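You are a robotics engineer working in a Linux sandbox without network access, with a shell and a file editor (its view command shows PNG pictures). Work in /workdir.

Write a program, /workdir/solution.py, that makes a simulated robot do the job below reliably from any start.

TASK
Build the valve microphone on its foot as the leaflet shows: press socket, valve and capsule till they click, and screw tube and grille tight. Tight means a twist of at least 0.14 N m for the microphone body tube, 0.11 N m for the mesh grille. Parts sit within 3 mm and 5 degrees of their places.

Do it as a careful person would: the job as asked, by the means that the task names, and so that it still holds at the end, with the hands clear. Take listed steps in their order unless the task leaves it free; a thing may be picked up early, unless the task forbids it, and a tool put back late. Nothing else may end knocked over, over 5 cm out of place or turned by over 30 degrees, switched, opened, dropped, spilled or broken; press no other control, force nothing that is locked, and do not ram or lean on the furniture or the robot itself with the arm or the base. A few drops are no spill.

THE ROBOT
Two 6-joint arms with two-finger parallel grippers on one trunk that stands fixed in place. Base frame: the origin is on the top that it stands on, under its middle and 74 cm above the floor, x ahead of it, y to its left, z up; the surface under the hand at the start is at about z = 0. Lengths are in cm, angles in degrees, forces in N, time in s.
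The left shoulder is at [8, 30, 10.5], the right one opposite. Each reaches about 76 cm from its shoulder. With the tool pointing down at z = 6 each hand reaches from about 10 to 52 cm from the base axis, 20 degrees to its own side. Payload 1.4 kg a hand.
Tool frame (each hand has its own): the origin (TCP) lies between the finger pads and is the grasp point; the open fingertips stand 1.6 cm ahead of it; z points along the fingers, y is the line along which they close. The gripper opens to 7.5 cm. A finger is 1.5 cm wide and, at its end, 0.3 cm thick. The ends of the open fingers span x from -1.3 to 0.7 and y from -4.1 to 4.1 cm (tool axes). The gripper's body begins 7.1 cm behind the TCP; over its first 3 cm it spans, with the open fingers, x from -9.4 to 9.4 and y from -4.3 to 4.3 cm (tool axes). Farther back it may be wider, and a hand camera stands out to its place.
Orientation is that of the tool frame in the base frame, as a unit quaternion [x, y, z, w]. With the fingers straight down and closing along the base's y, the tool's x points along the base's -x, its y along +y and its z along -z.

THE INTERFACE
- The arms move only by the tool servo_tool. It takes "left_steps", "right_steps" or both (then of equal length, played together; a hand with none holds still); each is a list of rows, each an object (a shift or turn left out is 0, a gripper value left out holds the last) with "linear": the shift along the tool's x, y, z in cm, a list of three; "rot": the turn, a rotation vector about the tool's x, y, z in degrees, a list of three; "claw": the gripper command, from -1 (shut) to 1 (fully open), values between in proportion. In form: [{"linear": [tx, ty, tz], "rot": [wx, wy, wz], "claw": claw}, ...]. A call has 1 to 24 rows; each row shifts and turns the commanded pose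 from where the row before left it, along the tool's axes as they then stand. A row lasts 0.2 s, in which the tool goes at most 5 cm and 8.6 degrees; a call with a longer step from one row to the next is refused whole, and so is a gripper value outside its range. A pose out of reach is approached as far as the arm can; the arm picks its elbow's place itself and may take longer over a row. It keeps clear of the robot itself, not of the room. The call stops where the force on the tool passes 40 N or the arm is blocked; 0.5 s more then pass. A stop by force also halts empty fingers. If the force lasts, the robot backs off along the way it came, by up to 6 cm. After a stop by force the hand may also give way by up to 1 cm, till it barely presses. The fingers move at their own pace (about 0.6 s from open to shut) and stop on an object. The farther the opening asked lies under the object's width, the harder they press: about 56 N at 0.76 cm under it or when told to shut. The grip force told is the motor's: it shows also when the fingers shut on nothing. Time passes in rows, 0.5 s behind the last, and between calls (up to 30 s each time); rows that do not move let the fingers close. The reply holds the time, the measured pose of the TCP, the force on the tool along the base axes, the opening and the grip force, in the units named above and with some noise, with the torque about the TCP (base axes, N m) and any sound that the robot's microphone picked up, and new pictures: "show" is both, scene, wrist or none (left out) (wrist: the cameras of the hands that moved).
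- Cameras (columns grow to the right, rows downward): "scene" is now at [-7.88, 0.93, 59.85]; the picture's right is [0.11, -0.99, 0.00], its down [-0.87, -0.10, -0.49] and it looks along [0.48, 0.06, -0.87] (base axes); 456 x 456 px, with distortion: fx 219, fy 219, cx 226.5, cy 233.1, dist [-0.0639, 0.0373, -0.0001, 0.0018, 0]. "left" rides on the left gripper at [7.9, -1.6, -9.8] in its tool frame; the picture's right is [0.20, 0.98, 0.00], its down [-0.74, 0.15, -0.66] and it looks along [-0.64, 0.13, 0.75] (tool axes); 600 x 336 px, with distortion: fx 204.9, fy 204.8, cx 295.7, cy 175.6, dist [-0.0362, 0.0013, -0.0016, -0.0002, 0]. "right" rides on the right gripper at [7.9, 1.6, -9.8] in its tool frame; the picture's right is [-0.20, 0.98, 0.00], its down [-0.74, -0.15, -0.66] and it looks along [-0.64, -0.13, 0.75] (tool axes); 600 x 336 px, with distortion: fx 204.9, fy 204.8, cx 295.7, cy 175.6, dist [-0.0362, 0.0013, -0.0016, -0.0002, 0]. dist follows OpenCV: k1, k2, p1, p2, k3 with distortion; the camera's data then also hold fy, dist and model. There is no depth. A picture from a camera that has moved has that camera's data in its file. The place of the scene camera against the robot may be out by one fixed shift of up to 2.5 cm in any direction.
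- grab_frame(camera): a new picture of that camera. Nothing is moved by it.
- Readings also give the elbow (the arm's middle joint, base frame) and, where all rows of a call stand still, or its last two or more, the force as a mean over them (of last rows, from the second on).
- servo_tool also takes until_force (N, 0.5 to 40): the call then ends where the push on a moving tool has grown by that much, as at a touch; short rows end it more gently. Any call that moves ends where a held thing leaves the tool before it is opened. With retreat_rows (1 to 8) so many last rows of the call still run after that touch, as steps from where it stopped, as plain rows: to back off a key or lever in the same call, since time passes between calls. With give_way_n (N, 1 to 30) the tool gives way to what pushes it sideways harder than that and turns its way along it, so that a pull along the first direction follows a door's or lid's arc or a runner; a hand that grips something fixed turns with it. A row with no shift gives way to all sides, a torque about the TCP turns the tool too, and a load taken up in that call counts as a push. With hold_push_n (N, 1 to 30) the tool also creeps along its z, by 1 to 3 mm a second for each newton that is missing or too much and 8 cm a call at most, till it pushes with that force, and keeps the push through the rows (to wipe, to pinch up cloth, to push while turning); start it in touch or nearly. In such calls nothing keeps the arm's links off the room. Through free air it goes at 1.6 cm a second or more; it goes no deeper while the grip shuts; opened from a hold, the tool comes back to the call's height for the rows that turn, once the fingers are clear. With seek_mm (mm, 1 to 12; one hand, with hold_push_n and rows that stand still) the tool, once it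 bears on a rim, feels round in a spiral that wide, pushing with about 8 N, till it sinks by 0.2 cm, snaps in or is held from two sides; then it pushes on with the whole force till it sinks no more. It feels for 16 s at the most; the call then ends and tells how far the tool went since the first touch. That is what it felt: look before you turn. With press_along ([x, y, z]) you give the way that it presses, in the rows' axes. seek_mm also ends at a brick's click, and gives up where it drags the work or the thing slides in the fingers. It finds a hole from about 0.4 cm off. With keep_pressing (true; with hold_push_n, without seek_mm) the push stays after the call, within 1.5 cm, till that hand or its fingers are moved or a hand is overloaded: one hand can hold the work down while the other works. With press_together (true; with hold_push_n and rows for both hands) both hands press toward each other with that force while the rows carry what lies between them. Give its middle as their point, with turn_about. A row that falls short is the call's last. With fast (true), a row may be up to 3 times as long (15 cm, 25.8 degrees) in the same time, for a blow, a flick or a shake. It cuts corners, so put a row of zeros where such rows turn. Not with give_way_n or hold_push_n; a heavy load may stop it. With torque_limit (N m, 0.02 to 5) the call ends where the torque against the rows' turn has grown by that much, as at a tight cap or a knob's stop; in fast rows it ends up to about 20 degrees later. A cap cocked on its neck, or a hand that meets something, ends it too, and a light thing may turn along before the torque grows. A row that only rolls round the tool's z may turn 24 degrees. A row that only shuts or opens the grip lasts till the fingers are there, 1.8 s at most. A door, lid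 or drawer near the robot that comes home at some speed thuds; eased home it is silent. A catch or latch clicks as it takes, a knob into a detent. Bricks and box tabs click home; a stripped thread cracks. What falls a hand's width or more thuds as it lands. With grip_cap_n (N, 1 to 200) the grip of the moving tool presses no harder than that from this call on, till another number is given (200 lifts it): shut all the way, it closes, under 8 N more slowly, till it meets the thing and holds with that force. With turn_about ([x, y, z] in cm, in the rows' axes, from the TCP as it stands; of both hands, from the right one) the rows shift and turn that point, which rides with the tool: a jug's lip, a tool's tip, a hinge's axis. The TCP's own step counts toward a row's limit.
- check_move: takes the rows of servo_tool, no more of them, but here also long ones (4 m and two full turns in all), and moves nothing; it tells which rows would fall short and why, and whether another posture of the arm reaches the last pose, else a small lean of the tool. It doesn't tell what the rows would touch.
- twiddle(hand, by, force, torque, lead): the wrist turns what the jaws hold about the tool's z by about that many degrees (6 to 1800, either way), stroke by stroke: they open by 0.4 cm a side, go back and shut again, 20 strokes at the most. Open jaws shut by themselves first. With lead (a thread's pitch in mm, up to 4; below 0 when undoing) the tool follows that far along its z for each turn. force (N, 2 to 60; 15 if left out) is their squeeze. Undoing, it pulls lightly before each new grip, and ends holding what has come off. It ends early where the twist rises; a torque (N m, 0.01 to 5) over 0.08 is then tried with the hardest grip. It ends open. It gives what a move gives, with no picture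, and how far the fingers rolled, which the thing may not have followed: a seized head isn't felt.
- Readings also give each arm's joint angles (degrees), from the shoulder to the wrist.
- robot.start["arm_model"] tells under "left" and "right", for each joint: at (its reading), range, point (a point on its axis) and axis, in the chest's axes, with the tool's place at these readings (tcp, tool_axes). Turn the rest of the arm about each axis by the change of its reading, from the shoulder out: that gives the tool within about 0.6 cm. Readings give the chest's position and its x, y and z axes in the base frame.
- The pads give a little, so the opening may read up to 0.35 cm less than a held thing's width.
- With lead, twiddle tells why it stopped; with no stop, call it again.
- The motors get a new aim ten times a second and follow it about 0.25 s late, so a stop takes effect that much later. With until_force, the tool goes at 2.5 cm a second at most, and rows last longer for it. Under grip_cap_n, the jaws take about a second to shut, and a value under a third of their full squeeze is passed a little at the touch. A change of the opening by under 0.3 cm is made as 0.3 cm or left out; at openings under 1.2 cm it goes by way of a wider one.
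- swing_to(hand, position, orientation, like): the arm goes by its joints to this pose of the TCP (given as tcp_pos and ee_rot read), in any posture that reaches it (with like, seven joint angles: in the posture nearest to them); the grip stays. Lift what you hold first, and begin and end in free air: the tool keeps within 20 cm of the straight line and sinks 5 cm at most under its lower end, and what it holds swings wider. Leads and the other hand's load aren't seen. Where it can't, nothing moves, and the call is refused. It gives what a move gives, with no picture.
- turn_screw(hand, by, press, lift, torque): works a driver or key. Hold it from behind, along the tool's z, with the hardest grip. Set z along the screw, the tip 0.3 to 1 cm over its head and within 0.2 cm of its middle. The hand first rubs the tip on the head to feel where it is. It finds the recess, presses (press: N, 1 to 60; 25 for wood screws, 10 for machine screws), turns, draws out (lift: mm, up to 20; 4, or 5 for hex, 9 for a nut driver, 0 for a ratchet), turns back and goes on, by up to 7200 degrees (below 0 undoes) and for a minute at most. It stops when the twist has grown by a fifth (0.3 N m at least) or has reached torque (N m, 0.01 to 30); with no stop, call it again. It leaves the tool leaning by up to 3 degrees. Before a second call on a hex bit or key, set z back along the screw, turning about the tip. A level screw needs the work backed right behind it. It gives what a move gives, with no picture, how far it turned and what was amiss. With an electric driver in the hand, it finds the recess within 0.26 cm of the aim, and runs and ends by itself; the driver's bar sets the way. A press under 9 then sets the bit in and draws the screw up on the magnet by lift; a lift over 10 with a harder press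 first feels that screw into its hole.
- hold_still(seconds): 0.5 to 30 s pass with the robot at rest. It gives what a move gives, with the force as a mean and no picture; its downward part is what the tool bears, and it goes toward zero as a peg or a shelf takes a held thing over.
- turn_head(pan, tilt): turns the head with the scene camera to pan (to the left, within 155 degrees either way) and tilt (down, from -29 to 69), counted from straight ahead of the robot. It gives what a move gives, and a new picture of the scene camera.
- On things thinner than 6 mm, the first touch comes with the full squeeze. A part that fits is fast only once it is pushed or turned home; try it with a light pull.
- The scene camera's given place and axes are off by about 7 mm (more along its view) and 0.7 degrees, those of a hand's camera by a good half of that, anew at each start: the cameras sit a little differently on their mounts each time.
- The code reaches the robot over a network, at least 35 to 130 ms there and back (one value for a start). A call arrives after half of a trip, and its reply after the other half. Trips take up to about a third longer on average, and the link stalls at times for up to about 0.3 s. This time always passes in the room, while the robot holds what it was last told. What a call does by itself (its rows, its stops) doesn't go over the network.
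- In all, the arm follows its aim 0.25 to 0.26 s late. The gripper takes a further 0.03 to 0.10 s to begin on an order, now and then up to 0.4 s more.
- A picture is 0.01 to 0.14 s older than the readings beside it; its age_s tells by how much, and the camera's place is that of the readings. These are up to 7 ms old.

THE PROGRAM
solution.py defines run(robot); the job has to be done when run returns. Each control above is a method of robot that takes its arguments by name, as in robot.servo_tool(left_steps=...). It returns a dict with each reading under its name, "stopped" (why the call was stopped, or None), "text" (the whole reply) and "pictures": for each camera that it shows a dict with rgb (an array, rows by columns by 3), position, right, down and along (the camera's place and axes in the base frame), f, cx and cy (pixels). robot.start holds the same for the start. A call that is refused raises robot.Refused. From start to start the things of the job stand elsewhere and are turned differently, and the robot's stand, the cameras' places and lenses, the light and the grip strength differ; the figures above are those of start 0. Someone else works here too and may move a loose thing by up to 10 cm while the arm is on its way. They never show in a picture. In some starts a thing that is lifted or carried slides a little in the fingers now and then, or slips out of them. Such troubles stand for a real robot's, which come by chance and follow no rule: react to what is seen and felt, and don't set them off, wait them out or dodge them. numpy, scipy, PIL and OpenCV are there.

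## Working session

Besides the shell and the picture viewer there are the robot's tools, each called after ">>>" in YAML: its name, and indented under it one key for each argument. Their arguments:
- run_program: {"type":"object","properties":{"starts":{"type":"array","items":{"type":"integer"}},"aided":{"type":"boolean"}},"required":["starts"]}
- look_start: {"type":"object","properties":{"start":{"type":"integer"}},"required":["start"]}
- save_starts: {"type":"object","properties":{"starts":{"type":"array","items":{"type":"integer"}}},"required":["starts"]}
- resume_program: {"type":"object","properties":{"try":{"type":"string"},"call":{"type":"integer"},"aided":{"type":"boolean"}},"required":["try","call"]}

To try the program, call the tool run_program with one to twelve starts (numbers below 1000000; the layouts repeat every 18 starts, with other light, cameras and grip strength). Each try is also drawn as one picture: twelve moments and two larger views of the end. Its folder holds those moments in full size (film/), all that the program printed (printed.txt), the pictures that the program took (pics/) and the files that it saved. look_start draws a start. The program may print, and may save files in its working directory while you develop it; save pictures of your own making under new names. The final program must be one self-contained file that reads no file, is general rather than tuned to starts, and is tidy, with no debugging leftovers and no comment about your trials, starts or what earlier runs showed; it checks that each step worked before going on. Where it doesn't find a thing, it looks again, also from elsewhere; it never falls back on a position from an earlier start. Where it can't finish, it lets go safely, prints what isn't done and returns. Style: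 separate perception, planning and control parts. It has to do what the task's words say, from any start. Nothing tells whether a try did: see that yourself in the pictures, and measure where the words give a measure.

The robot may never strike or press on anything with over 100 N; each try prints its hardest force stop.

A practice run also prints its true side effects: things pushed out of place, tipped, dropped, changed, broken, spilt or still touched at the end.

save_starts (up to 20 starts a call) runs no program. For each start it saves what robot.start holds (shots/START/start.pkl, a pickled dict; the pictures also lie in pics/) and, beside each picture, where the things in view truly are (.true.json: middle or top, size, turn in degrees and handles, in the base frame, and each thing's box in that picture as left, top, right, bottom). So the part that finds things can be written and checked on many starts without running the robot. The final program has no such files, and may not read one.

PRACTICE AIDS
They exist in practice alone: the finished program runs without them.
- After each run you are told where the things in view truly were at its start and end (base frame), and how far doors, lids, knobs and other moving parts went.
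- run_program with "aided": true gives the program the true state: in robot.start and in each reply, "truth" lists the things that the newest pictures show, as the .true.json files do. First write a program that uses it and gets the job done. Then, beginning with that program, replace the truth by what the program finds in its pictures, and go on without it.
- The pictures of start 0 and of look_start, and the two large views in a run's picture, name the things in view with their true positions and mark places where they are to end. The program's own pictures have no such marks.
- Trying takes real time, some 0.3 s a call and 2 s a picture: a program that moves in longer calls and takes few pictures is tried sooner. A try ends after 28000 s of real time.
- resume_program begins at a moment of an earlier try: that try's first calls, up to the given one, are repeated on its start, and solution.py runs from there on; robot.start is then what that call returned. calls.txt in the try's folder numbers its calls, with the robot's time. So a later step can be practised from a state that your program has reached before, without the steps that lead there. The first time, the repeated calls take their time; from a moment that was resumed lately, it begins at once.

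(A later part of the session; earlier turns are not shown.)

```bash
cd /workdir/dev/src; cat f_plan.py f_plan2.py
```

```text
# ======================================================================================================
# Planning: clearance and paths
# ======================================================================================================

PARKED = np.array([-35.0, -12, 90, 75, 90, 0])
RAISED = np.array([0.0, -10, 92, 80, 90, 0])
ELBOW_BEND = 28
CLEAR = 1.8
ARRIVAL = 1.5


class Room:
    """What one hand has to keep clear of, with its fingers at some opening and with what it carries.

    To stay high, it also keeps out of the whole space in which parts may stand.
    """

    def __init__(self, scene, hand, width, load=None, leave_out=(), other_at=None, high=False):
        self.arm, self.scene, self.high, self.laden = hand.arm, scene, high, load is not None
        self.points = finger_points(width) if load is None else np.vstack([finger_points(width), load])
        self.cylinders = [cylinder for part in scene.standing() if part not in leave_out for cylinder in part.cylinders()]
        self.cylinders.append((apply(scene.board, RING_PLACE), Z, RING.radius, RING.length))
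        other = hand.other
        self.cylinders += [(scene.origin, Z, 6.5, 70), (other.arm.base, Z, 7.2, 28)]
        posture = other.posture if other_at is None else other_at
        middles, radii = other.arm.balls(posture)
        fingers = apply(other.arm.forward(posture), finger_points(other.width)[::3])
        self.other_arm = Balls(np.vstack([middles[0], fingers]), np.r_[radii, np.ones(len(fingers))] + 1.5)

    def _distance(self, points):
        on_board = apply(inv(self.scene.board), points)
        distances = [points[..., 2], box_distance(on_board, pose(), BOARD_HALF + Z * BOARD_TOP)]
        distances += [fixture.distance(on_board) for fixture in (LEAFLET, BESIDE_BOARD)]
        distances += [cylinder_distance(points, *cylinder) for cylinder in self.cylinders]
        return np.min(distances, axis=0)

    def _gaps(self, postures):
        """For each posture, the least gap to the things, and that to the kit's space if the hand is to stay high.

        All but the fingers and the load are given an allowance.
        """
        postures = np.atleast_2d(postures)
        points = carried(self.arm.forward(postures), self.points)
        middles, radii = self.arm.balls(postures)
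        own_base = cylinder_distance(middles[:, 11:], self.arm.base, Z, 5.8, 21) - radii[11:]
        bulk = np.minimum(self._distance(middles), self.other_arm.distance(middles)) - radii
        fine = np.minimum(self._distance(points).min(1), self.other_arm.distance(points[:, ::3]).min(1))
        gaps = [np.minimum(fine, np.minimum(bulk.min(1), own_base.min(1)) - 0.6)]
        if self.high:
            fine, bulk = (KIT_SPACE.distance(apply(inv(self.scene.board), some)) for some in (points, middles))
            gaps.append(np.minimum(fine.min(1), (bulk - radii).min(1) - 0.6))
        return np.column_stack(gaps)

    def clearance(self, postures):
        return self._gaps(postures).min(1)

    def passable(self, start, end, margin):
        """Whether the straight way between two postures keeps the margin, or at least that of its ends."""
        line = np.linspace(start, end, int(np.abs(end - start).max() / 2) + 3)
        if len(line) > 12 and self.clearance(line[3:-3:4]).min() < -3:
            return False
        gaps, growth = self._gaps(line), 0.1 * np.arange(len(line))[:, None] - 0.15
        return bool((gaps >= np.minimum(gaps[0] + growth, gaps[-1] + growth[::-1]).clip(None, margin)).all())

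    def route(self, start, goal, rng, margin=CLEAR):
        """Postures from start to goal with a free straight way between each two, or None."""
        if self.passable(start, goal, margin):
            return [start, goal]
        trees = [[start]], [[goal]]
        for attempt in range(260):
            grown, met = trees[attempt % 2], trees[1 - attempt % 2]
            way = grown[rng.integers(len(grown)) if attempt > 30 else 0]
            spread = min(3 + attempt / 6, 22) * np.array([1, 0.7, 0.7, 1.2, 1, 1.5])
            step = rng.uniform(0, 0.4) * (met[0][0] - way[-1]) + rng.normal(0, spread) + rng.uniform() * np.array([0, -12, -22, 0, 0, 0])
            via = np.clip(way[-1] + step, self.arm.limits[:, 0] + [3, 3, ELBOW_BEND, 3, 3, 3], self.arm.limits[:, 1] - 3)
            if self.clearance(via)[0] < margin or not self.passable(way[-1], via, margin):
                continue
            grown.append(way + [via])
            for rest in [met[0]] + sorted(met[1:], key=lambda other: norm(other[-1] - via))[:3]:
                if self.passable(via, rest[-1], margin):
                    joined = grown[-1] + rest[::-1]
                    joined = self._shortened(joined[::-1] if attempt % 2 else joined, margin)
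                    return self._lowered(joined, rng, margin + 0.7) if self.laden else joined
        return None

    def _shortened(self, way, margin):
        for skip in range(len(way) - 1, 1, -1):
            for first in range(len(way) - skip):
                if self.passable(way[first], way[first + skip], margin):
                    return self._shortened(way[:first + 1] + way[first + skip:], margin)
        return way

    def _lowered(self, way, rng, margin):
        """The way with its corners moved for as long as that makes it lower and shorter, and leaves it clear."""
        def cost(*corners):
            line = np.vstack([np.linspace(start, end, 6) for start, end in zip(corners, corners[1:])])
            return (self.arm.forward(line)[1:, 2, 3] ** 2) @ norm(np.diff(line, axis=0))

        for index in list(range(1, len(way) - 1)) * 60:
            before, via, after = way[index - 1:index + 2]
            trial = via + rng.uniform(0, 0.3) * (before + rng.uniform() * (after - before) - via) + rng.normal(0, 2, 6)
            if (cost(before, trial, after) < cost(before, via, after) and self.arm.room(trial) > 3
                    and self.clearance(trial)[0] > margin
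                    and self.passable(before, trial, margin) and self.passable(trial, after, margin)):
                way[index] = trial
        return way

    def way_out(self, posture, height=0):
        """A straight move, as a pose in the tool's axes, into free air and above some height.

        The fingers stay in their own planes, so that they slide off whatever lies between them.
        """
        T, gap = self.arm.forward(posture), self.clearance(posture)[0]
        slants, turns = np.array(list(itertools.product(range(-75, 76, 15), (0, -2.5, 2.5)))).T
        twists = np.hstack([rot(np.outer(slants, Y)) @ -Z @ T[:3, :3].T, np.outer(turns, T[:3, 1])])
        costs, postures, found = 0.1 * np.abs(turns) + 0.002 * np.abs(slants), posture, []
        for step in range(15):
            tools = np.array([nudged(T, step * twist) for twist in twists])
            postures, reach = self.arm.inverse(tools, postures)
            gaps = self.clearance(postures)
            if step:
                possible = (reach > min(self.arm.room(posture), 2) - 0.5) & (gaps > min(gap, 0.5) - 0.15)
                costs += np.where(possible, 0.1 / gaps.clip(0.15, CLEAR) + 0.2 / reach.clip(1), np.inf)
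            lowest = carried(tools, self.points)[..., 2].min(1)
            totals = costs + 3 * (CLEAR + 0.2 - gaps).clip(0) + 0.5 * (height - lowest).clip(0)
            found.append((totals.min(), inv(T) @ tools[totals.argmin()]))
            if min(total for total, _ in found) <= costs.min():
                break
        return min(found, key=lambda entry: entry[0])[1]


def pointing(yaw, pitch):
    """The tool turned from straight down so that its camera looks toward the yaw, its fingers pitched that way."""
    return rot([0, 0, yaw]) @ rot([0, -pitch, 0]) @ DOWN


def random_sights(hand, spots, rng, count):
    """Random postures, the rays from the hand's camera to the spots at each, and whether these lie in the picture."""
    postures = rng.uniform([-50, -25, 50, -10, 55, -110], [85, 30, 140, 86, 125, 110], (count, 6))
    cameras = hand.arm.forward(postures) @ hand.mount
    seen = carried(np.linalg.inv(cameras), spots)
    return postures, spots - cameras[:, None, :3, 3], (np.abs(seen[..., :2]) < seen[..., 2:] * [1.25, 0.72]).all(-1)


def best_sight(hand, rooms, postures, spots, shown, wanted, blockers=()):
    """Of the postures that are free in the rooms, the one that shows most of what is wanted, and what it shows."""
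    ranked = np.argsort(-shown @ wanted)[:1000]
    for room in rooms:
        ranked = ranked[room.clearance(postures[ranked]) > 2.2][:60] if len(ranked) else ranked
    if not len(ranked):
        return None, np.zeros(len(spots))
    fingers, shown = Fingers(Guess(pose()), hand.width), shown[ranked]
    for row, T in zip(shown, hand.arm.forward(postures[ranked])):
        row *= ~fingers.hides(apply(inv(T), spots), hand.mount[:3, 3])
        for blocker in blockers:
            row *= ~blocker.hides(spots, apply(T, hand.mount[:3, 3]))
    best = np.argmax(shown @ wanted)
    return postures[ranked[best]], shown[best]


def view_from_above(scene, hand, spots, wanted, rng):
    """The posture whose camera best shows the spots that are still wanted, and how well it shows each of them."""
    postures, rays, framed = random_sights(hand, spots, rng, 4000)
    shown = framed * np.minimum(24 / norm(rays), 1) ** 2 * np.minimum(-1.3 * unit(rays)[..., 2], 1)
    return best_sight(hand, [Room(scene, hand, hand.width, other_at=PARKED, high=True)], postures, spots, shown, wanted)


def view_from_beside(scene, part, rng):
    """A posture for the free hand that shows a part going onto the foot, from across the view of the holding hand."""
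    holder, hand, (high, *_) = part.bearer, part.bearer.other, part.fit.mouths
    heights = np.linspace(min(part.fit.mouths) - 2, high + ARRIVAL + 2, 8)
    ahead = unit(apply(scene.foot.T, Z * high) - (holder.T @ holder.mount)[:3, 3])
    spots = np.vstack([apply(scene.foot.T, np.outer(heights, Z)) + side * part.solid.radius * ahead for side in (-1, 1)])
    postures, rays, framed = random_sights(hand, spots, rng, 30000)
    shown = framed * np.minimum(17 / norm(rays), 1) * (1 - (unit(rays) @ ahead) ** 2) * (1.2 - unit(rays)[..., 2] ** 2)
    seated = holder.arm.inverse(shifted(holder.T, -Z * (high + ARRIVAL - part.fit.seat)), holder.posture)[0][0]
    rooms = [Room(scene, hand, hand.width, other_at=posture, high=True) for posture in (holder.posture, seated)]
    blockers = bulk_of(holder.arm, holder.posture, holder.width)
    return best_sight(hand, rooms, postures, spots, shown, np.ones(len(spots)), blockers)[0]
# ======================================================================================================
# Planning: holds and transfers
# ======================================================================================================

FULL_OPENING = 7.5
LIFT = 2.5
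SPINS = np.array([pose(rotation=rot([0, 0, angle])) for angle in range(0, 360, 10)])

# Ways to open the fingers round a part: how much wider than it, how far askew to it, and what that costs.
TAKING_STYLES = ((2.0, 0, 0), (1.1, 0, 0.5), (2.9, 30, 1.0), (2.9, -30, 1.0))

# A hold's grasp is the part's pose in the tool. A transfer with no goal ends on the foot.
Hold = collections.namedtuple("Hold", "score part hand grasp opening posture")
Transfer = collections.namedtuple("Transfer", "score hold goal")


def best_plan(plans):
    return max((plan for plan in plans if plan and plan.score > -np.inf), key=lambda plan: plan.score, default=None)


def opening_for(part, slack=2.0):
    return min(part.fit.width + slack, FULL_OPENING)


def grasp_of(part, pitch, up):
    """The part's pose in the tool, with the fingers pitched so much from its axis, which points so much up.

    Unless it stands upright, the fingertips reach past its axis by a set amount, however they slant.
    """
    R, depth, hold = pointing(0, pitch).T, 0.9, part.fit.hold[bool(up < 0.6)]
    if up < 0.6:
        down, bite = unit(Z - R[:, 2] * R[2, 2]), min(part.fit.width / 2 - 0.4, part.fit.width / 4 + 0.15)
        depth = ((FINGERTIP @ down).max() - bite) / max(down[2], 0.3)
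    if up < -0.6:
        depth += max((FINGERTIP @ R[:, 2]).max() - depth * R[2, 2] + hold + 0.45 - part.solid.length, 0) / R[2, 2]
    return pose(Z * depth - R[:, 2] * hold, R)


def levelled(T):
    """The pose of a lying part, spun so that its y is level."""
    return spun_to(T, np.cross(Z, T[:3, 2])) if is_lying(T) else T


def centred(part, grasp):
    """The grasp once the closing fingers have brought the part's axis midway between them."""
    contact = apply(grasp, Z * part.fit.hold[bool(part.T[2, 2] < 0.6)])
    return shifted(turned_about(grasp, contact, turn_between(grasp[:3, 2], grasp[:3, 2] * [1, 0, 1])), -Y * contact[1])


def load_points(part):
    """Points round the bulk of a held part, in the tool's axes."""
    ring = np.array([heading(angle) for angle in range(0, 360, 45)])
    return apply(part.local, np.vstack([ring * radius + Z * height for radius, low, high in part.solid.bulk
                                        for height in np.linspace(low, high, int((high - low) / 2.5) + 2)]))


def aligned(tool, held, position, axis):
    """The tool's pose, turned as little as may be, that puts the held part at the position and along the axis."""
    T = tool @ held
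    return pose(position, rot(turn_between(T[:3, 2], axis)) @ T[:3, :3]) @ inv(held)


def rated(room, tools, lift, allowance):
    """Rates tool poses by reach and clearance, as they are and lifted. Also gives the postures for both."""
    good = np.flatnonzero(tools[:, 2, 2] < -0.15)
    postures, reach, gaps = np.zeros((2, len(tools), 6)), np.full(len(tools), 20.0), np.ones(len(tools))
    for raised in (0, 1):
        if len(good):
            seeds = postures[0, good] if raised else None
            postures[raised, good], spare = room.arm.inverse(pose(Z * lift * raised) @ tools[good], seeds)
            reach[good] = np.minimum(reach[good], spare)
            good = good[spare > 2]
        if len(good):
            gaps[good] = np.minimum(gaps[good], room.clearance(postures[raised, good]) + allowance)
            good = good[gaps[good] > 0.12]
    scores = np.full(len(tools), -np.inf)
    scores[good] = -4 / reach[good] - 0.15 / gaps[good] - 0.3 * (postures[0, good, 5] / 110) ** 2
    return scores, postures[0], postures[1]


def level_hold(tools, lying):
    """Whether each tool comes from above, its fingers side by side if the part lies."""
    return (tools[:, 2, 2] < -0.5) & (np.abs(tools[:, 2, 1]) < (0.18 if lying else 1))


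class Planner:
    """Chooses holds and places.

    So that a plan that failed is not simply repeated, chance blurs the scores a little, and a hand that keeps
    missing a part is rated lower for it.
    """

    def __init__(self, scene, rng):
        self.scene, self.rng, self.chance, self.misses = scene, rng, 0.0, collections.Counter()

    def _rated(self, hand, opening, leave_out, tools, lift):
        room = Room(self.scene, hand, opening, leave_out=leave_out, other_at=PARKED)
        scores, *postures = rated(room, tools, lift, 0.3 * leave_out[0].held)
        scores += self.chance * self.rng.normal(size=len(scores)) - 0.2 * max(self.misses[leave_out[0], hand] - 1, 0)
        return (scores, *postures)

    def takes(self, part, without=None):
        """The best hold on the part for each hand, pitch and opening, the best first."""
        if part.held:
            return [Hold(0, part, part.bearer, part.local, None, None)]
        holds, lying = [], is_lying(part.T)
        for hand, pitch in itertools.product(self.scene.hands, range(-144, 145, 8)):
            square = levelled(part.T) @ np.linalg.inv(grasp_of(part, pitch, part.T[2, 2]) @ SPINS)
            square = square[level_hold(square, lying)]
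            for slack, skew, cost in TAKING_STYLES if len(square) else ():
                if skew and not (lying and part.name == "valve"):
                    break
                tools = turned_about(pose(), apply(part.T, Z * part.fit.hold[lying]), Z * skew) @ square
                opening = opening_for(part, slack)
                scores, postures, _ = self._rated(hand, opening, [part, without], tools, LIFT)
                best = scores.argmax()
                holds.append(Hold(scores[best] - cost, part, hand, inv(tools[best]) @ part.T, opening, postures[best]))
                if scores[best] > -1:
                    break
        return sorted((hold for hold in holds if hold.score > -np.inf), key=lambda hold: -hold.score)

    def arrival(self, part, hand, grasp, goal):
        """How well a part so held can be put at the goal, or else on the foot, and the posture just above it."""
        onto_foot, lift = goal is None, LIFT
        if onto_foot:
            goal, lift = self.scene.foot.T @ pose(Z * part.fit.seat), max(part.fit.mouths) + ARRIVAL - part.fit.seat
        tools = levelled(goal) @ SPINS @ inv(spun_to(grasp, Y))
        tools = tools[level_hold(tools, True)] if is_lying(goal) else tools
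        if not len(tools):
            return -np.inf, None
        scores, _, arrivals = self._rated(hand, opening_for(part, 1.0), [part], tools, lift)
        pitch = np.degrees(np.arctan2(-grasp[0, 2], -grasp[2, 2]))
        awkward = ((pitch - 12) / 70) ** 2 + (pitch < -10) if onto_foot else 0
        return scores.max() - awkward, arrivals[scores.argmax()]

    def _transfer(self, holds, goal):
        best = None
        for hold in holds:
            if best is None or hold.score - 0.35 > best.score:
                score = hold.score + self.arrival(hold.part, hold.hand, centred(hold.part, hold.grasp), goal)[0]
                best = best_plan([best, Transfer(score, hold, goal)])
        return best

    def _resting_places(self, part, lying):
        """Poses for the part on the board, well clear of the other things, with a score for how clear they are."""
        board, radius, length = self.scene.board, part.solid.radius, part.solid.length
        spots = apply(board, [(x, y, BOARD_TOP) for x in range(-8, 9, 2) for y in range(-28, 29, 2)])
        if lying:
            places = np.array([along(spot + Z * radius - heading(yaw) * length / 2, heading(yaw))
                               for spot in spots for yaw in range(0, 360, 20)])
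        else:
            places = np.array([pose(spot) for spot in spots])
        core = carried(places, np.linspace(0 * Z, length * Z, 5))
        cylinders = Room(self.scene, self.scene.hands[0], 0, leave_out=[part]).cylinders
        gaps = np.min([cylinder_distance(core, *cylinder).min(1) for cylinder in cylinders], axis=0) - radius
        gaps = np.minimum(gaps, (FELT_HALF[:2] - np.abs(apply(inv(board), core)[..., :2])).min((1, 2)) - 0.5)
        places, gaps = places[gaps > 1.5], gaps[gaps > 1.5]
        return places, -2 / gaps.clip(0, 5) - 0.01 * norm(places[:, :3, 3] - part.T[:3, 3])

    def _to_one_of(self, holds, places, merits):
        """A transfer to the best of the places that the holds can serve, and that place's index."""
        tried, found = [], []
        for index in np.argsort(-merits)[:(merits > -np.inf).sum()]:
            if all(norm(difference(places[index], other) / [5, 5, 5, 30, 30, 30]) > 1 for other in tried):
                tried.append(places[index])
                plan = self._transfer(holds, places[index])
                found += [(plan.score + merits[index], plan, index)] if plan else []
                if len(tried) >= (8 if found else 40):
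                    break
        return max(found, key=lambda entry: entry[0])[1:] if found else (None, None)

    def _relay(self, part, holds):
        """A transfer that lays the part down where it can be taken well for the foot, scored as that second take."""
        plans = []
        for lying in (True, False) if part.name != "valve" else (True,):
            places, merits = self._resting_places(part, lying)
            seconds = np.full(len(places), -np.inf)
            for hand, pitch in itertools.product(self.scene.hands, (48, 56, 64) if lying else (16, 32)):
                grasp = grasp_of(part, pitch, 1 - lying)
                score = self.arrival(part, hand, grasp, None)[0]
                if score > -np.inf and len(places):
                    turns = [bearing(-T[2] if lying else T[:3, 3] - hand.arm.base) for T in places]
                    tools = places @ np.array([pose(rotation=rot(turn * Z)) for turn in turns]) @ inv(grasp)
                    seconds = np.maximum(seconds, score + self._rated(hand, opening_for(part), [part], tools, LIFT)[0])
            plan, index = self._to_one_of(holds, places, seconds + merits)
            plans.append(plan and plan._replace(score=seconds[index] + min(plan.score + 2.5, 0)))
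        return best_plan(plans)

    def stow(self, part, away_from=None, on_its_side=False):
        """A transfer of the part to any free place."""
        holds, plans = self.takes(part), []
        for lying in (True,) if on_its_side or part.name == "valve" else (True, False):
            places, merits = self._resting_places(part, lying)
            if away_from and away_from.known:
                merits = np.where(norm(carried(places, Z[None] * part.solid.length / 2)[:, 0] - away_from.middle) > 13, merits, -np.inf)
            plan = self._to_one_of(holds, places, merits)[0]
            plans.append(plan and plan._replace(score=plan.score - lying))
        return best_plan(plans)

    def fetch(self, part):
        """The next transfer toward getting the part onto the foot: straight there, by a stop, or of a part in its way."""
        holds = self.takes(part)
        direct = self._transfer(holds, None)
        if direct and direct.score > -2.5 - 3 * self.chance:
            return direct
        relay = self._relay(part, holds) if holds else None
        best = best_plan([direct, relay and relay._replace(score=relay.score - 0.7)])
        if part.held or (best and best.score > -3.5):
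            return best
        loose = [other for other in self.scene.standing() if other.fit and not other.done and other is not part]
        for other in sorted(loose, key=lambda other: norm(other.middle - part.middle))[:3]:
            freed = self.takes(part, other)
            if freed and (not holds or freed[0].score > holds[0].score + 0.5):
                return self.stow(other, part) or best
        return best

    def stroke(self, part):
        """The best hold from above for turning a part on the foot clockwise, and how far one stroke can go."""
        found = []
        for hand, pitch in itertools.product(self.scene.hands, range(0, 41, 8)):
            grasps, opening = grasp_of(part, pitch, 1) @ SPINS, opening_for(part)
            scores, postures, _ = self._rated(hand, opening, [part], part.T @ np.linalg.inv(grasps), 0.5)
            joined = np.abs(np.roll(postures, -1, 0) - postures).max(1) < 25
            for first, count in itertools.product(range(len(grasps)), (4, 6, 9, 12)):
                span = (first + np.arange(count + 1)) % len(grasps)
                if joined[span[:-1]].all() and scores[span].min() > -np.inf:
                    score = scores[span].min() + count / 8 - pitch / 25
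                    found.append((Hold(score, part, hand, grasps[first], opening, postures[first]), 10 * count))
        return max(found, key=lambda entry: entry[0].score, default=(None, 0))

    def push(self, part):
        """The best way to set the fingertips a little over the crown of a part, to press it home."""
        holds, (crown, opening) = [], part.fit.crown
        for hand, pitch in itertools.product(self.scene.hands, range(0, 49, 8)):
            R = pointing(0, pitch).T
            grasps = pose([0.55 if pitch else 0.1, 0, 1.6] - R[:, 2] * (crown + 0.6), R) @ SPINS
            scores, postures, _ = self._rated(hand, opening, [part], part.T @ np.linalg.inv(grasps), 0.5)
            best = scores.argmax()
            holds.append(Hold(scores[best] - pitch / 25, part, hand, grasps[best], opening, postures[best]))
        return best_plan(holds)
```

```bash
cd /workdir/dev/src; cat g_hand.py
```

```text
# ======================================================================================================
# Control: the two hands
# ======================================================================================================

REST = {"linear": [0, 0, 0]}
STIFFNESS = np.array([80.0, 80, 80, 10, 10, 10])
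SHOULDER = 1
MOST_ROWS = 23


class Trouble(Exception):
    """A step did not work out."""


class Stopped(Trouble):
    """The robot has ended a move early."""


class Body:
    """The robot, its latest reply, and how many parts it has heard click home and not come out again."""

    def __init__(self, robot):
        self.robot, self.reply, self.clicks = robot, robot.start, 0
        self.left, self.right = self.hands = [Hand(self, name) for name in ("left", "right")]
        self.left.other, self.right.other = self.right, self.left

    def call(self, control, **arguments):
        try:
            self.reply = getattr(self.robot, control)(**arguments)
        except self.robot.Refused as refusal:
            raise Trouble(f"the robot refused a call: {refusal}")
        heard = " ".join(line for line in self.reply["text"].splitlines() if line.startswith("heard"))
        self.clicks += heard.count("snap") + heard.count("click") - heard.count("pop")
        for hand in self.hands:
            hand.read(self.reply)
        return self.reply

    def shoot(self, *hands):
        """Shots from the cameras of these hands, or else from the head's."""
        still = {hand.name + "_steps": [REST] for hand in hands or [self.left]}
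        pictures = self.call("servo_tool", show="wrist" if hands else "scene", **still)["pictures"]
        return [Shot(hand, pictures[hand.name if hand else "scene"], self.hands) for hand in hands or [None]]


class Lag:
    """How far each joint stays behind its command: a sag, and friction against the way it last turned."""

    def __init__(self):
        self.values = np.column_stack([np.zeros(6), [0.4, 0.8, 0.75, 0.55, 0.55, 0.6]])
        self.covariance = np.tile(np.diag([0.3, 0.1]) ** 2, (6, 1, 1))

    def expected(self, ways):
        return self.values[:, 0] + ways * self.values[:, 1]

    def doubt(self, sag):
        self.covariance[:, 0, 0] += np.square(sag)

    def learn(self, ways, lags):
        """Takes in the lags of the joints that have turned; a way of 0 says that one has not."""
        rows = np.column_stack([np.abs(ways), ways])
        spread = np.einsum("jab,jb->ja", self.covariance, rows)
        gains = spread / ((spread * rows).sum(1, keepdims=True) + 0.16 ** 2)
        self.values += gains * (lags - self.expected(ways)).clip(-1.2, 1.2)[:, None]
        self.values = self.values.clip([-2.2, 0.1], [2.2, 1.4])
        self.covariance -= gains[:, :, None] * spread[:, None, :]


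class Hand:
    """Moves one arm. It keeps track of its command, of the joints' lag and of where they stand in their play."""

    def __init__(self, body, name):
        start = body.robot.start
        self.body, self.name, self.other = body, name, None
        self.arm, self.motors = (Arm(start["arm_model"][name], np.array(start["chest position"])) for _ in range(2))
        self.q, self.play, self.lag = None, np.zeros(6), Lag()
        self.read(start)
        self.command, self.adrift, self.watching = self.q, np.zeros(6, bool), False
        self.mount = inv(self.motors.forward(self.q)) @ camera_pose(start["pictures"][name])

    def read(self, reply):
        told = pose(reply[self.name + "_tcp_pos"], Rotation.from_quat(reply[self.name + "_ee_rot"]).as_matrix())
        angles = np.array(reply[self.name + "_joint angles"])[self.arm.real]
        tools, J = self.motors.jacobians(angles)
        weighted = J[0].T * [25, 25, 25, 0.5, 0.5, 0.5]
        q = angles + np.linalg.solve(weighted @ J[0] + np.eye(6), weighted @ difference(told, tools[0]))
        if self.q is not None:
            self.play = np.clip(self.play + q - self.q, -BACKLASH, BACKLASH)
        self.q, self.width = q, reply[self.name + "_width"]
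        self.squeeze, self.torque = reply[self.name + "_finger_force"], np.array(reply[self.name + "_torque"])

    @property
    def posture(self):
        return self.q - self.play

    @property
    def T(self):
        return self.arm.forward(self.posture)

    def servo(self, rows, **options):
        """Plays the rows and tells what cut them short, if anything did. The command is then left where the arm is."""
        reply = self.body.call("servo_tool", **{self.name + "_steps": rows}, **options)
        hitch = reply["stopped"] or ("kept from a pose" if "out of reach" in reply["text"] else None)
        if hitch:
            self.command, self.adrift = self.q + self.lag.expected(0), np.ones(6, bool)
        return hitch

    def send(self, aims):
        """Sends the command through these joint angles, in as many rows as that takes, and lets the arm settle."""
        way, tools = [self.command], self.motors.forward(np.vstack([self.command, aims]))
        for aim, step in zip(aims, map(difference, tools[1:], tools)):
            way += list(np.linspace(way[-1], aim, int(max(norm(step[:3]) / 4.5, norm(step[3:]) / 7.5)) + 2)[1:])
        tools = self.motors.forward(np.array(way))
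        steps = np.linalg.inv(tools[:-1]) @ tools[1:]
        rows = [{"linear": step[:3, 3].tolist(), "rot": rotvec(step[:3, :3]).tolist()} for step in steps]
        for first in range(0, len(rows), MOST_ROWS):
            hitch = self.servo(rows[first:first + MOST_ROWS] + [REST])
            if hitch:
                raise Stopped(f"the {self.name} arm was {hitch}")
            self.command = way[min(first + MOST_ROWS, len(rows))]

    def follow(self, postures, free=True):
        """Runs through the postures, each joint led by its lag and play.

        In free air the joints that turn show their lag, or after a stop where the command has been left.
        """
        aims, reached, ways, before = [self.command], self.posture, np.zeros(6), self.q
        for posture in postures:
            turning = np.abs(posture - reached) > 0.1
            ways, reached = np.where(turning, np.sign(posture - reached), ways), np.where(turning, posture, reached)
            aims.append(np.where(turning, posture + ways * BACKLASH + self.lag.expected(ways), aims[-1]))
        self.send(aims[1:])
        self.lag.doubt(0.03 + min(0.006 * np.abs(self.q - before).sum(), 0.4))
        ways *= free * (np.abs(self.q - before) > 0.1)
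        self.command = np.where(self.adrift & (ways != 0), self.q + self.lag.expected(ways), self.command)
        self.adrift &= ways == 0
        self.lag.learn(ways, self.command - self.q)

    def travel(self, way):
        """Goes along straight lines between postures, easing into and out of each."""
        for start, end in zip(way, way[1:]):
            tools = self.arm.forward(np.linspace(start, end, 9))
            turn = sum(norm(difference(b, a)[3:]) for a, b in zip(tools, tools[1:]))
            length = norm(np.diff(tools[:, :3, 3], axis=0)).sum()
            count = int(max(length / 2.4, turn / 4.8, np.abs(end - start).max() / 5)) + 4
            pace = np.cumsum(np.minimum(np.minimum(np.arange(count) + 1, count - np.arange(count)), 3))
            self.follow(start + (end - start) * pace[:, None] / pace[-1])

    def postures_for(self, targets):
        postures, reach = self.arm.inverse(targets, self.posture)
        if reach.min() < -0.5:
            raise Trouble(f"the {self.name} hand cannot reach")
        return postures

    def glide(self, target, tolerance=0.15, tries=4, free=True):
        """Moves the tool straight to the target and corrects until its fingertips are within the tolerance."""
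        for _ in range(tries):
            T = self.T
            twist = difference(target, T)
            if norm(twist[:3]) + 0.04 * norm(twist[3:]) < tolerance:
                break
            count = int(max(norm(twist[:3]) / 0.6, norm(twist[3:]) / 2.5)) + 1
            self.follow(self.postures_for([nudged(T, twist * (k + 1) / count) for k in range(count)]), free)

    def _rates(self, point):
        """How a point that rides with the tool moves, and the tool turns, for a degree of each joint."""
        tools, J = self.arm.jacobians(self.posture)
        return J[0, :3] + np.cross(np.radians(J[0, 3:].T), point - tools[0, :3, 3]).T, J[0, 3:]

    def drop_by(self, point, depth, free=True):
        """Lowers a point that rides with the tool by the shoulder alone, so that the other joints stay where they stick."""
        turn = -depth / self._rates(point)[0][2, SHOULDER]
        self.follow(self.posture + np.outer([0.5, 1], np.eye(6)[SHOULDER] * turn), free)

    def miss(self, point, goal):
        """How far the point would pass beside the goal, were it lowered by the shoulder alone."""
        fall = self._rates(point)[0][:, SHOULDER]
        return (goal - point - fall * (goal - point)[2] / fall[2])[:2]

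    def aim(self, held, goal, gap, tolerance):
        """Brings the underside of a held part the gap above the goal, on the way that drop_by takes to it.

        A joint that slips lands a little at random, so few are turned at a time, till the result is good.
        """
        for attempt in range(12):
            part = self.T @ held
            point, (moves, turns) = part[:3, 3], self._rates(part[:3, 3])
            miss, height = self.miss(point, goal), point[2] - goal[2]
            if norm(miss) < tolerance * (1 + attempt / 12) and gap / 2 < height < 2 * gap:
                return
            sideways = moves[:2] - np.outer(moves[:2, SHOULDER], moves[2] / moves[2, SHOULDER])
            tilts = turns[:2] - np.outer(turns[:2, SHOULDER], moves[2] / moves[2, SHOULDER])
            effect, wanted = np.vstack([sideways, 0.035 * tilts]), np.r_[miss, 0.035 * turn_between(part[:3, 2], Z)[:2]]
            options = []
            for joints in itertools.chain(*(itertools.combinations((0, 2, 3, 4, 5), count) for count in (1, 2))):
                steps = np.zeros(6)
                steps[list(joints)] = np.linalg.lstsq(effect[:, joints], wanted, rcond=None)[0].clip(-3, 3)
                scatter = sum(((0.13 + BACKLASH[joint] / 3) * norm(sideways[:, joint])) ** 2 for joint in joints)
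                options.append((norm(wanted - effect @ steps) ** 2 + scatter / 3, steps))
            steps = min(options, key=lambda option: option[0])[1] * (norm(miss) >= tolerance)
            rise = gap - height - moves[2] @ steps
            steps[SHOULDER] = rise / moves[2, SHOULDER] * (abs(rise) > gap / 3)
            run_up = (np.abs(steps) < 0.35) * np.sign(steps) * 0.45 * np.where(moves[2] * steps > 0, 1, -1)
            run_up[SHOULDER] = 0
            self.follow(self.posture + np.array([steps + run_up] * 2 + [steps] * 2))

    def lean(self, target, force, point):
        """Holds the tool at the target while it presses with the force at the point, by winding up its joints."""
        posture = self.postures_for(target)[0]
        moves, _ = self._rates(point)
        torques = np.degrees(moves).T @ force / 100
        ways = np.tanh(np.degrees(torques / STIFFNESS) + posture - self.posture)
        aim = posture + self.play + self.lag.expected(ways) + np.degrees(torques / STIFFNESS)
        count = int(np.abs(aim - self.command).max() / 2) + 2
        self.send(np.linspace(self.command, aim, count + 1)[1:])

    def relax(self, push=0):
        """Takes the strain out of the joints, all but a downward push, and again if the arm springs back."""
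        for _ in range(3):
            T = self.T
            self.lean(T, -push * Z, T[:3, 3])
            if norm(difference(self.T, T)[:3]) < 0.3:
                return

    def set_opening(self, width):
        """A soft part that gives may end the call before the fingers are there; it is then repeated."""
        for _ in range(3):
            if not self.servo([{"claw": float(np.clip(2 * width / FULL_OPENING - 1, -1, 1))}, REST], grip_cap_n=200):
                return

    def wait(self):
        self.servo([REST] * 5)

    def shut(self, force):
        self.servo([{"claw": -1}] + [REST] * 3, grip_cap_n=force)
        self.lag.doubt(np.array([0, 0.2, 0.2, 0.5, 0.4, 0.2]))
```

```bash
cd /workdir/dev/src; head -c 29000 h_job.py
```

```text
# ======================================================================================================
# Control: moving about and looking
# ======================================================================================================

GAP = 0.3


class Mover:
    """Moves the hands through the scene, and keeps the scene up to date by looking."""

    def __init__(self, robot):
        self.body = Body(robot)
        self.hands = self.body.hands
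        self.scene = Scene(self.hands)
        self.rng = np.random.default_rng(0)

    def room(self, hand, **options):
        load = self.scene.load_of(hand)
        return Room(self.scene, hand, hand.width, load and load_points(load), **options)

    def over_foot(self, part):
        """Whether the part is in line with the foot, and no higher than where it arrives."""
        if not self.scene.foot.known:
            return False
        offset, height, tilt = self.scene.on_foot(part)
        return offset < 1.0 and tilt < 12 and height < max(part.fit.mouths) + ARRIVAL + 1

    def on_axis(self, part):
        """Whether the part stands true on the foot's axis, or is too far on to be anywhere else."""
        offset, height, tilt = self.scene.on_foot(part)
        return self.over_foot(part) and (offset < 0.45 and tilt < 7 or height < min(part.fit.mouths) - 2)

    def in_line(self, part):
        """Whether a held part is over the foot, and the arm can lead it up and down the axis from how it stands."""
        hand, heights = part.bearer, (part.fit.seat, max(part.fit.mouths) + 2 * GAP)
        tools = [aligned(hand.T, part.local, apply(self.scene.foot.T, Z * height), Z) for height in heights]
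        return self.over_foot(part) and hand.arm.inverse(tools, hand.posture)[1].min() > 0

    def withdraw(self, hand, height=0):
        """Takes the hand, with what it holds, into free air."""
        load = self.scene.load_of(hand)
        if load and self.over_foot(load):
            with contextlib.suppress(Trouble):
                hand.glide(shifted(hand.T, Z * (max(load.fit.mouths) + ARRIVAL - self.scene.on_foot(load).height)), 0.5)
        hand.glide(hand.T @ self.room(hand).way_out(hand.posture, height), 0.5, tries=1)

    def go(self, hand, posture, high=False):
        """Takes a free way to the posture; if high, one that passes over the parts wherever they may be."""
        hand.watching = False
        self.withdraw(hand, KIT_HEIGHT * high)
        way = self.room(hand, high=high).route(hand.posture, posture, self.rng)
        if way is None:
            raise Trouble(f"the {hand.name} arm finds no free way")
        hand.travel(way)

    def park(self, hand):
        if np.abs(hand.posture - PARKED).max() > 3:
            self.go(hand, PARKED, high=True)

    def hover(self, part, place, height, tolerance, **options):
        """Brings a held part in line with the place, so high above it."""
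        hand = part.bearer
        hand.glide(aligned(hand.T, part.local, place[:3, 3] + Z * height, place[:3, 2]), tolerance, **options)

    def check_hold(self, hand):
        load = self.scene.load_of(hand)
        if load and load.fit.grip and hand.width < load.fit.width - 0.9:
            load.lose()
            raise Trouble(f"the {load.name} has slipped out of the fingers")

    def look(self, hand, closely=None):
        """Looks with the hand's camera, and the other's if it watches. A change that bears on the step ends it."""
        shots = self.body.shoot(hand, *[hand.other] * hand.other.watching)
        self.check_hold(hand)
        for part in self.scene.look(shots, closely):
            place = part.middle if part.known else part.last_seen
            if not part.held and (part in (closely, self.scene.foot) or norm(place - hand.T[:3, 3]) < 20):
                raise Trouble(f"the {part.name} is not where it was")

    def watch(self, part):
        """Brings the free hand to watch from the side how a held part goes on, if it can get there."""
        hand = part.bearer.other
        posture = None if hand.watching else view_from_beside(self.scene, part, self.rng)
        if posture is not None:
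            with contextlib.suppress(Trouble):
                self.go(hand, posture, high=True)
                hand.watching = True

    def view_spots(self, hands, spots, wanted):
        """Takes the picture that shows most of the wanted spots, and marks these as less wanted."""
        options = [(hand, *view_from_above(self.scene, hand, spots, wanted, self.rng)) for hand in hands]
        hand, posture, shown = max(options, key=lambda option: option[2] @ wanted)
        if posture is None:
            raise Trouble("no hand can be brought to look")
        self.park(hand.other)
        self.go(hand, posture, high=True)
        wanted *= 1 - 0.8 * shown
        return self.body.shoot(hand)

    def survey(self):
        """Finds the board, learns the errors of the arms and cameras, and finds the parts."""
        scene = self.scene
        shots = self.body.shoot() + self.body.shoot(*self.hands)
        if not scene.find_board(shots[0]):
            raise Trouble("the kit board is not to be seen")
        for hand in self.hands:
            hand.travel([hand.posture, RAISED])
        spots = apply(scene.board, [(x, y, 2.5) for x in range(-18, 13, 2) for y in range(-34, 35, 2)])
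        wanted = np.ones(len(spots))
        for hand, _ in itertools.product(self.hands, range(3)):
            shots += self.view_spots([hand], spots, wanted)
        self.park(self.hands[-1])
        shots += self.body.shoot()
        scene.calibrate(shots)
        scene.seek([scene.canvas_of(shot) for shot in shots])

    def inspect(self, part):
        """Looks at a part from one more place."""
        spots = part.middle + self.rng.normal(size=(8, 3)) * [3, 3, 0]
        self.scene.look(self.view_spots(self.hands, spots, np.ones(len(spots))), closely=part)

    def find(self, part):
        """Looks for a lost part from the head and from several places, first where it was last seen."""
        scene, canvases = self.scene, []
        spots = apply(scene.board, [(x, y, 2.5) for x in range(-28, 15, 2) for y in range(-50, 41, 2)])
        spots = spots[scene.on_table(spots)]
        wanted = np.exp(-0.5 * (norm((spots - part.last_seen)[:, :2]) / 7) ** 2) + 0.02
        free = [hand for hand in self.hands if not scene.load_of(hand)]
        for attempt in range(int(part is not scene.foot), 10):
            scene.look(self.view_spots(free, spots, wanted) if attempt % 4 else self.body.shoot())
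            canvases += scene.canvases
            scene.seek(canvases[-4:])
            if part.known:
                return
        part.given_up = True
        raise Trouble(f"the {part.name} cannot be found")


# ======================================================================================================
# Control: taking parts and putting them on
# ======================================================================================================

SOFT_SQUEEZE = 0.4
TURNING_GRIP = 20


class Fitter(Mover):
    """The steps of the work. Each one ends in Trouble if it does not work out."""

    def __init__(self, robot):
        super().__init__(robot)
        self.planner = Planner(self.scene, self.rng)

    def close_in(self, hold):
        """Brings the fingers to a hold, in stages, looking at the part anew at each."""
        if hold is None:
            raise Trouble("no hand can reach the part")
        hand, part = hold.hand, hold.part
        self.planner.misses[part, hand] += 1
        self.park(hand.other)
        self.withdraw(hand)
        hand.set_opening(hold.opening)
        out = self.room(hand).way_out(hold.posture)
        self.go(hand, hand.arm.inverse(hand.arm.forward(hold.posture) @ out, hold.posture)[0][0])
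        self.look(hand, closely=part)
        for share in (1, 0.35, 0):
            tool = part.T @ inv(hold.grasp)
            target = nudged(tool, share * difference(tool @ out, tool))
            if self.room(hand, leave_out=[part]).clearance(hand.postures_for(target))[0] < -0.05:
                raise Trouble(f"there is no room to get at the {part.name}")
            hand.glide(target, 0.1 + 0.2 * share)
            self.look(hand)
        hand.glide(part.T @ inv(hold.grasp), 0.15)

    def grip(self, hand, part, force):
        if force:
            hand.shut(force)
        else:
            hand.set_opening(part.fit.width - SOFT_SQUEEZE)
            hand.wait()
        if not -0.6 < hand.width - part.fit.width < 0.3:
            raise Trouble(f"the fingers have not closed on the {part.name} as they should")
        self.planner.misses[part, hand] = 0

    def take(self, hold):
        hand, part = hold.hand, hold.part
        self.close_in(hold)
        self.grip(hand, part, part.fit.grip)
        part.put(centred(part, inv(hand.T) @ part.T), hand, GRIPPED)
        hand.glide(shifted(hand.T, Z * LIFT), 0.5, tries=2)
        self.look(hand, closely=part)

    def carry(self, part, goal):
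        hand = part.bearer
        score, posture = self.planner.arrival(part, hand, part.local, goal)
        if score == -np.inf:
            raise Trouble(f"the {part.name} cannot be put down as it is held")
        self.park(hand.other)
        self.go(hand, posture)

    def new_clicks(self):
        """How many more parts have been heard to click home than are noted as done."""
        return self.body.clicks - sum(part.done and part.fit.clicks for part in self.scene.parts.values())

    def heed_clicks(self):
        """Notes the next part as home if it has clicked, and the last one as loose if it has popped out again."""
        part = self.scene.next_part()
        done = [other for other in self.scene.parts.values() if other.done]
        if self.new_clicks() > 0 and part and part.fit.clicks and not part.held:
            self.scene.fix(part)
        elif self.new_clicks() < 0 and done[-1].fit.clicks:
            self.scene.unfix(done[-1])
        elif self.new_clicks() < 0:
            print("A part that is built in was heard to come loose.")
            self.body.clicks += 1

    def let_go(self, hand, part):
        hand.set_opening(opening_for(part, 1.3))
        self.heed_clicks()
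        self.withdraw(hand)
        self.look(hand)

    def lay_down(self, part, goal):
        hand = part.bearer
        self.carry(part, goal)
        for height in (1.0, 0.0):
            self.look(hand)
            self.hover(part, goal, height, 0.12)
        part.put(goal, None, np.array([0.4, 0.4, 0.04, 0.4, 0.4, 5 * is_lying(goal)]))
        self.let_go(hand, part)

    def set_down(self, part):
        """Lowers a held part straight down till it meets something, and lets it go there."""
        hand = part.bearer
        postures, reach = hand.arm.inverse([shifted(hand.T, -Z * depth) for depth in np.arange(0, 40, 0.3)], hand.posture)
        free = (reach > 0) & (self.room(hand).clearance(postures) > 0)
        hand.follow(postures[:max(np.argmin(free), 1)])
        part.put(part.T, None, 3 * LET_GO)
        self.let_go(hand, part)

    def line_up(self, part, mouth, tolerance, offset):
        """Brings the held part just over a mouth, looking and correcting till it would pass in."""
        hand = part.bearer
        for attempt in range(7):
            self.look(hand, closely=None if attempt else part)
            axis, point = shifted(self.scene.foot.T, offset), part.T[:3, 3]
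            goal, tilt = axis[:3, 3] + Z * mouth, self.scene.on_foot(part).tilt
            miss, height = norm(hand.miss(point, goal)), point[2] - goal[2]
            if miss < tolerance * (1 + attempt / 4) and GAP / 3 < height < 2 * GAP and tilt < 1.5 + attempt / 3:
                return
            if not 0 < height < 3 * GAP or miss > 0.4 or tilt > 1.5:
                self.hover(part, axis, mouth + 1.3 * GAP, 0.15)
            hand.aim(part.local, goal, GAP, 0.7 * tolerance)
        raise Trouble(f"the {part.name} cannot be lined up")

    def bear_down(self, part, offset, depth, force):
        """Leads the held part so much lower along the foot's axis, leaning on it with the force. Tells how far it went."""
        hand, before = part.bearer, self.scene.on_foot(part).height
        position = self.scene.foot.T[:3, 3] + offset + Z * (before - depth)
        hand.lean(aligned(hand.T, part.local, position, Z), -Z * force, part.T[:3, 3])
        self.check_hold(hand)
        return before - self.scene.on_foot(part).height

    def check_entered(self, part):
        self.look(part.bearer)
        highest = part.fit.rest + max((min(part.fit.mouths) - part.fit.rest) / 2, 0.1) + 0.1
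        if not self.on_axis(part) or self.scene.on_foot(part).height > highest:
            raise Trouble(f"the {part.name} has not gone in")

    def press_till_click(self, forces, press):
        """Presses with one force after another, and with one more after the click, so that the part is fully home."""
        with contextlib.suppress(Stopped):
            for force in forces:
                clicked = self.new_clicks() > 0
                press(force)
                if clicked:
                    return

    def insert(self, part, offset):
        """Lowers the held part onto what is built and presses it if it is to click. Lets go only if it has gone in."""
        hand, fit, scene = part.bearer, part.fit, self.scene
        self.watch(part)
        for mouth, tolerance in fit.mouths.items():
            if scene.on_foot(part).height > mouth - 0.5 or mouth == min(fit.mouths):
                self.line_up(part, mouth, tolerance, offset)
                hand.drop_by(part.T[:3, 3], scene.on_foot(part).height - mouth + GAP, free=False)
        if scene.on_foot(part).height > fit.rest + 1.5:
            self.hover(part, shifted(scene.foot.T, offset), fit.rest + GAP, 0.15, tries=1, free=False)
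        while scene.on_foot(part).height > fit.rest + 0.05:
            if self.bear_down(part, offset, min(scene.on_foot(part).height - fit.rest, 0.5), 3) < 0.1:
                break
        hand.relax(2 * fit.clicks)
        self.check_entered(part)
        if fit.clicks:
            self.press_till_click(np.linspace(8, fit.press, 8), lambda force: self.bear_down(part, offset, 0, force))
            hand.relax(4)
            hand.relax()
            if self.new_clicks() <= 0:
                self.check_entered(part)
        part.put(part.T, None, LET_GO)
        part.sense = 0.0
        self.let_go(hand, part)

    def press_home(self, part):
        """Presses a part that stands loose in its place with the fingertips."""
        hold = self.planner.push(part)
        self.close_in(hold)
        hand, start = hold.hand, hold.hand.T
        tips = apply(hold.grasp, Z * (part.fit.crown[0] + 0.6))
        travel = 0.6 + self.scene.on_foot(part).height - part.fit.seat

        def press(force):
            depth = min(start[2, 3] - hand.T[2, 3] + 0.5, travel)
            hand.lean(shifted(start, -Z * depth), -Z * force, apply(hand.T, tips))

        self.press_till_click(np.r_[[3] * int(travel / 0.4 + 1), np.linspace(6, part.fit.press + 5, 8)], press)
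        hand.relax()
        hand.glide(start, 0.3, tries=2)
        part.put(pose(part.T[:3, 3] - Z * (travel - 0.6) / 2), None, 1.5 * LET_GO)
        self.heed_clicks()
        self.withdraw(hand)
        self.look(hand, closely=part)

    def twist(self, hand, axis, turn, limit, free_torques):
        """Turns what the fingers hold about the upright axis, in steps, till the torque has grown by the limit."""
        start, done, extra = hand.T, 0, 0
        while done < turn and extra < limit:
            step = min(4 if extra > 0.08 else 8, turn - done)
            targets = [turned_about(start, axis, -Z * angle) for angle in done + step * np.array([0.5, 1])]
            hand.follow(hand.postures_for(targets), free=False)
            done, extra = done + step, hand.torque[2] - np.median(free_torques)
            if extra < 0.1 or len(free_torques) < 10:
                free_torques.append(hand.torque[2])
        hand.relax()
        return done, extra >= limit

    def screw(self, part):
        """Screws a part down stroke by stroke, till two strokes in a row find it tight at its seat."""
        hold, turn = self.planner.stroke(part)
        self.close_in(hold)
        hand, total, tight, free_torques = hold.hand, 0, 0, [0.1]
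        while tight < 2:
            if total > 1900:
                raise Trouble(f"the {part.name} does not come tight")
            self.grip(hand, part, TURNING_GRIP + max(total - 1200, 0) / 40)
            done, resisted = self.twist(hand, part.middle, turn, part.fit.twist + 0.12, free_torques)
            total, tight = total + done, (tight + 1) * resisted
            hand.set_opening(hold.opening)
            angles = np.linspace(0, done, int(done / 6) + 2)[1:]
            hand.follow(hand.postures_for([turned_about(hand.T, part.middle, Z * angle) for angle in angles]))
            part.put(part.T, None, LET_GO / 2)
            self.look(hand)
            hand.glide(part.T @ inv(hold.grasp), 0.1)
        if self.scene.on_foot(part).height > part.fit.seat + 0.25:
            raise Trouble(f"the {part.name} binds before it is home")


# ======================================================================================================
# The job
# ======================================================================================================

MOST_STEPS = 30
SURE_SENSE = 2.5


class Job(Fitter):
    """Decides the next step from what is known, so that it can go on from wherever a mishap has left things."""

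    def __init__(self, robot):
        super().__init__(robot)
        self.tried = {part: collections.Counter() for part in self.scene.parts.values()}

    def build(self):
        for part in iter(self.scene.next_part, None):
            tried = self.tried[part]
            tried["steps"] += 1
            if tried["steps"] > MOST_STEPS:
                raise Trouble(f"the {part.name} would not go on")
            if self.scene.toppled():
                for built in [other for other in self.scene.parts.values() if other.done]:
                    self.scene.unfix(built)
                raise Trouble("what was built no longer stands on the foot")
            self.planner.chance = 0.02 * tried["troubles"]
            try:
                self.advance(part, tried)
            except Trouble as trouble:
                if not tried[str(trouble)]:
                    print(f"While fitting the {part.name}: {trouble}.")
                tried.update(["troubles", str(trouble)])
                self.recover()
            self.heed_clicks()

    def advance(self, part, tried):
        """Takes one step toward getting the part home."""
        scene, fit = self.scene, part.fit
        load = next((other for other in scene.parts.values() if other.held), None)
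        lost = [other for other in scene.lost() if other in (part, scene.foot) or not (load or other.given_up)]
        if lost:
            return self.find(lost[0])
        if load and load is not part:
            return self.transfer(self.planner.stow(load, part))
        if part.sense < -1:
            return self.transfer(self.planner.stow(part, on_its_side=True))
        if part.name == "valve" and not load and part.sense < SURE_SENSE and tried["looks"] < 3 + 2 * tried["insertions"]:
            tried["looks"] += 1
            return self.inspect(part)
        if load is part and tried["insertions"] >= 4 * (tried["new holds"] + 1):
            tried["new holds"] += 1
            return self.transfer(self.planner.stow(part))
        if load is part and self.in_line(part):
            offset = 0.1 * np.sqrt(max(tried["insertions"] - 1, 0)) * heading(137.5 * tried["insertions"])
            tried["insertions"] += 1
            return self.insert(part, offset)
        if not load and self.on_axis(part):
            _, height, tilt = scene.on_foot(part)
            if fit.twist and height < fit.rest + 0.2:
                self.screw(part)
                return scene.fix(part)
            if part.edges < 0.3 and tried["checks"] < 2 * (tried["insertions"] + 1):
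                tried["checks"] += 1
                return self.inspect(part)
            if not (fit.twist or fit.clicks) and height < fit.seat + 0.2 and tilt < 2.2 + 0.6 * tried["presses"]:
                return scene.fix(part)
            if fit.press and height < min(fit.mouths) + 0.1 and tried["presses"] < tried["insertions"] + 1:
                tried["presses"] += 1
                return self.press_home(part)
            if part.name == "socket" and height < fit.seat + 0.2:
                return self.free_transformer(part)
        plan = self.planner.fetch(part)
        if not (plan or load):
            self.inspect(part)
        return self.transfer(plan)

    def free_transformer(self, socket):
        """A socket that sinks to its seat with no click has met the wrong end of the transformer, which must be turned."""
        self.transfer(self.planner.stow(socket))
        transformer = self.scene.parts["transformer"]
        self.scene.unfix(transformer)
        transformer.sense = -SURE_SENSE

    def transfer(self, plan):
        if plan is None:
            raise Trouble("no hand can take it to its place")
        part = plan.hold.part
        if not part.held:
            self.take(plan.hold)
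        if plan.goal is not None:
            self.lay_down(part, plan.goal)
        elif not self.in_line(part):
            self.carry(part, None)

    def recover(self):
        """Takes the strain out of the arms and opens the fingers that hold nothing that they should."""
        for hand in self.hands:
            with contextlib.suppress(Trouble):
                self.check_hold(hand)
            if hand.squeeze > 4 and not self.scene.load_of(hand):
                with contextlib.suppress(Trouble):
                    hand.relax()
                hand.set_opening(hand.width + 1.4)

    def finish(self):
        """Lays down whatever is still held, in a free place if it can, and takes the hands clear."""
        for hand, attempt in itertools.product(self.hands, range(5)):
            with contextlib.suppress(Trouble):
                self.recover()
                load = self.scene.load_of(hand)
                if load and attempt < 3:
                    self.transfer(self.planner.stow(load))
                elif load:
                    self.set_down(load)
                self.park(hand)


def run(robot):
    job = Job(robot)
    try:
        job.survey()
        job.build()
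    except Trouble as trouble:
        left = ", ".join(name for name in FITS if not job.scene.parts[name].done)
        print(f"Stopped: {trouble}. Not done: {left}.")
    job.finish()
```

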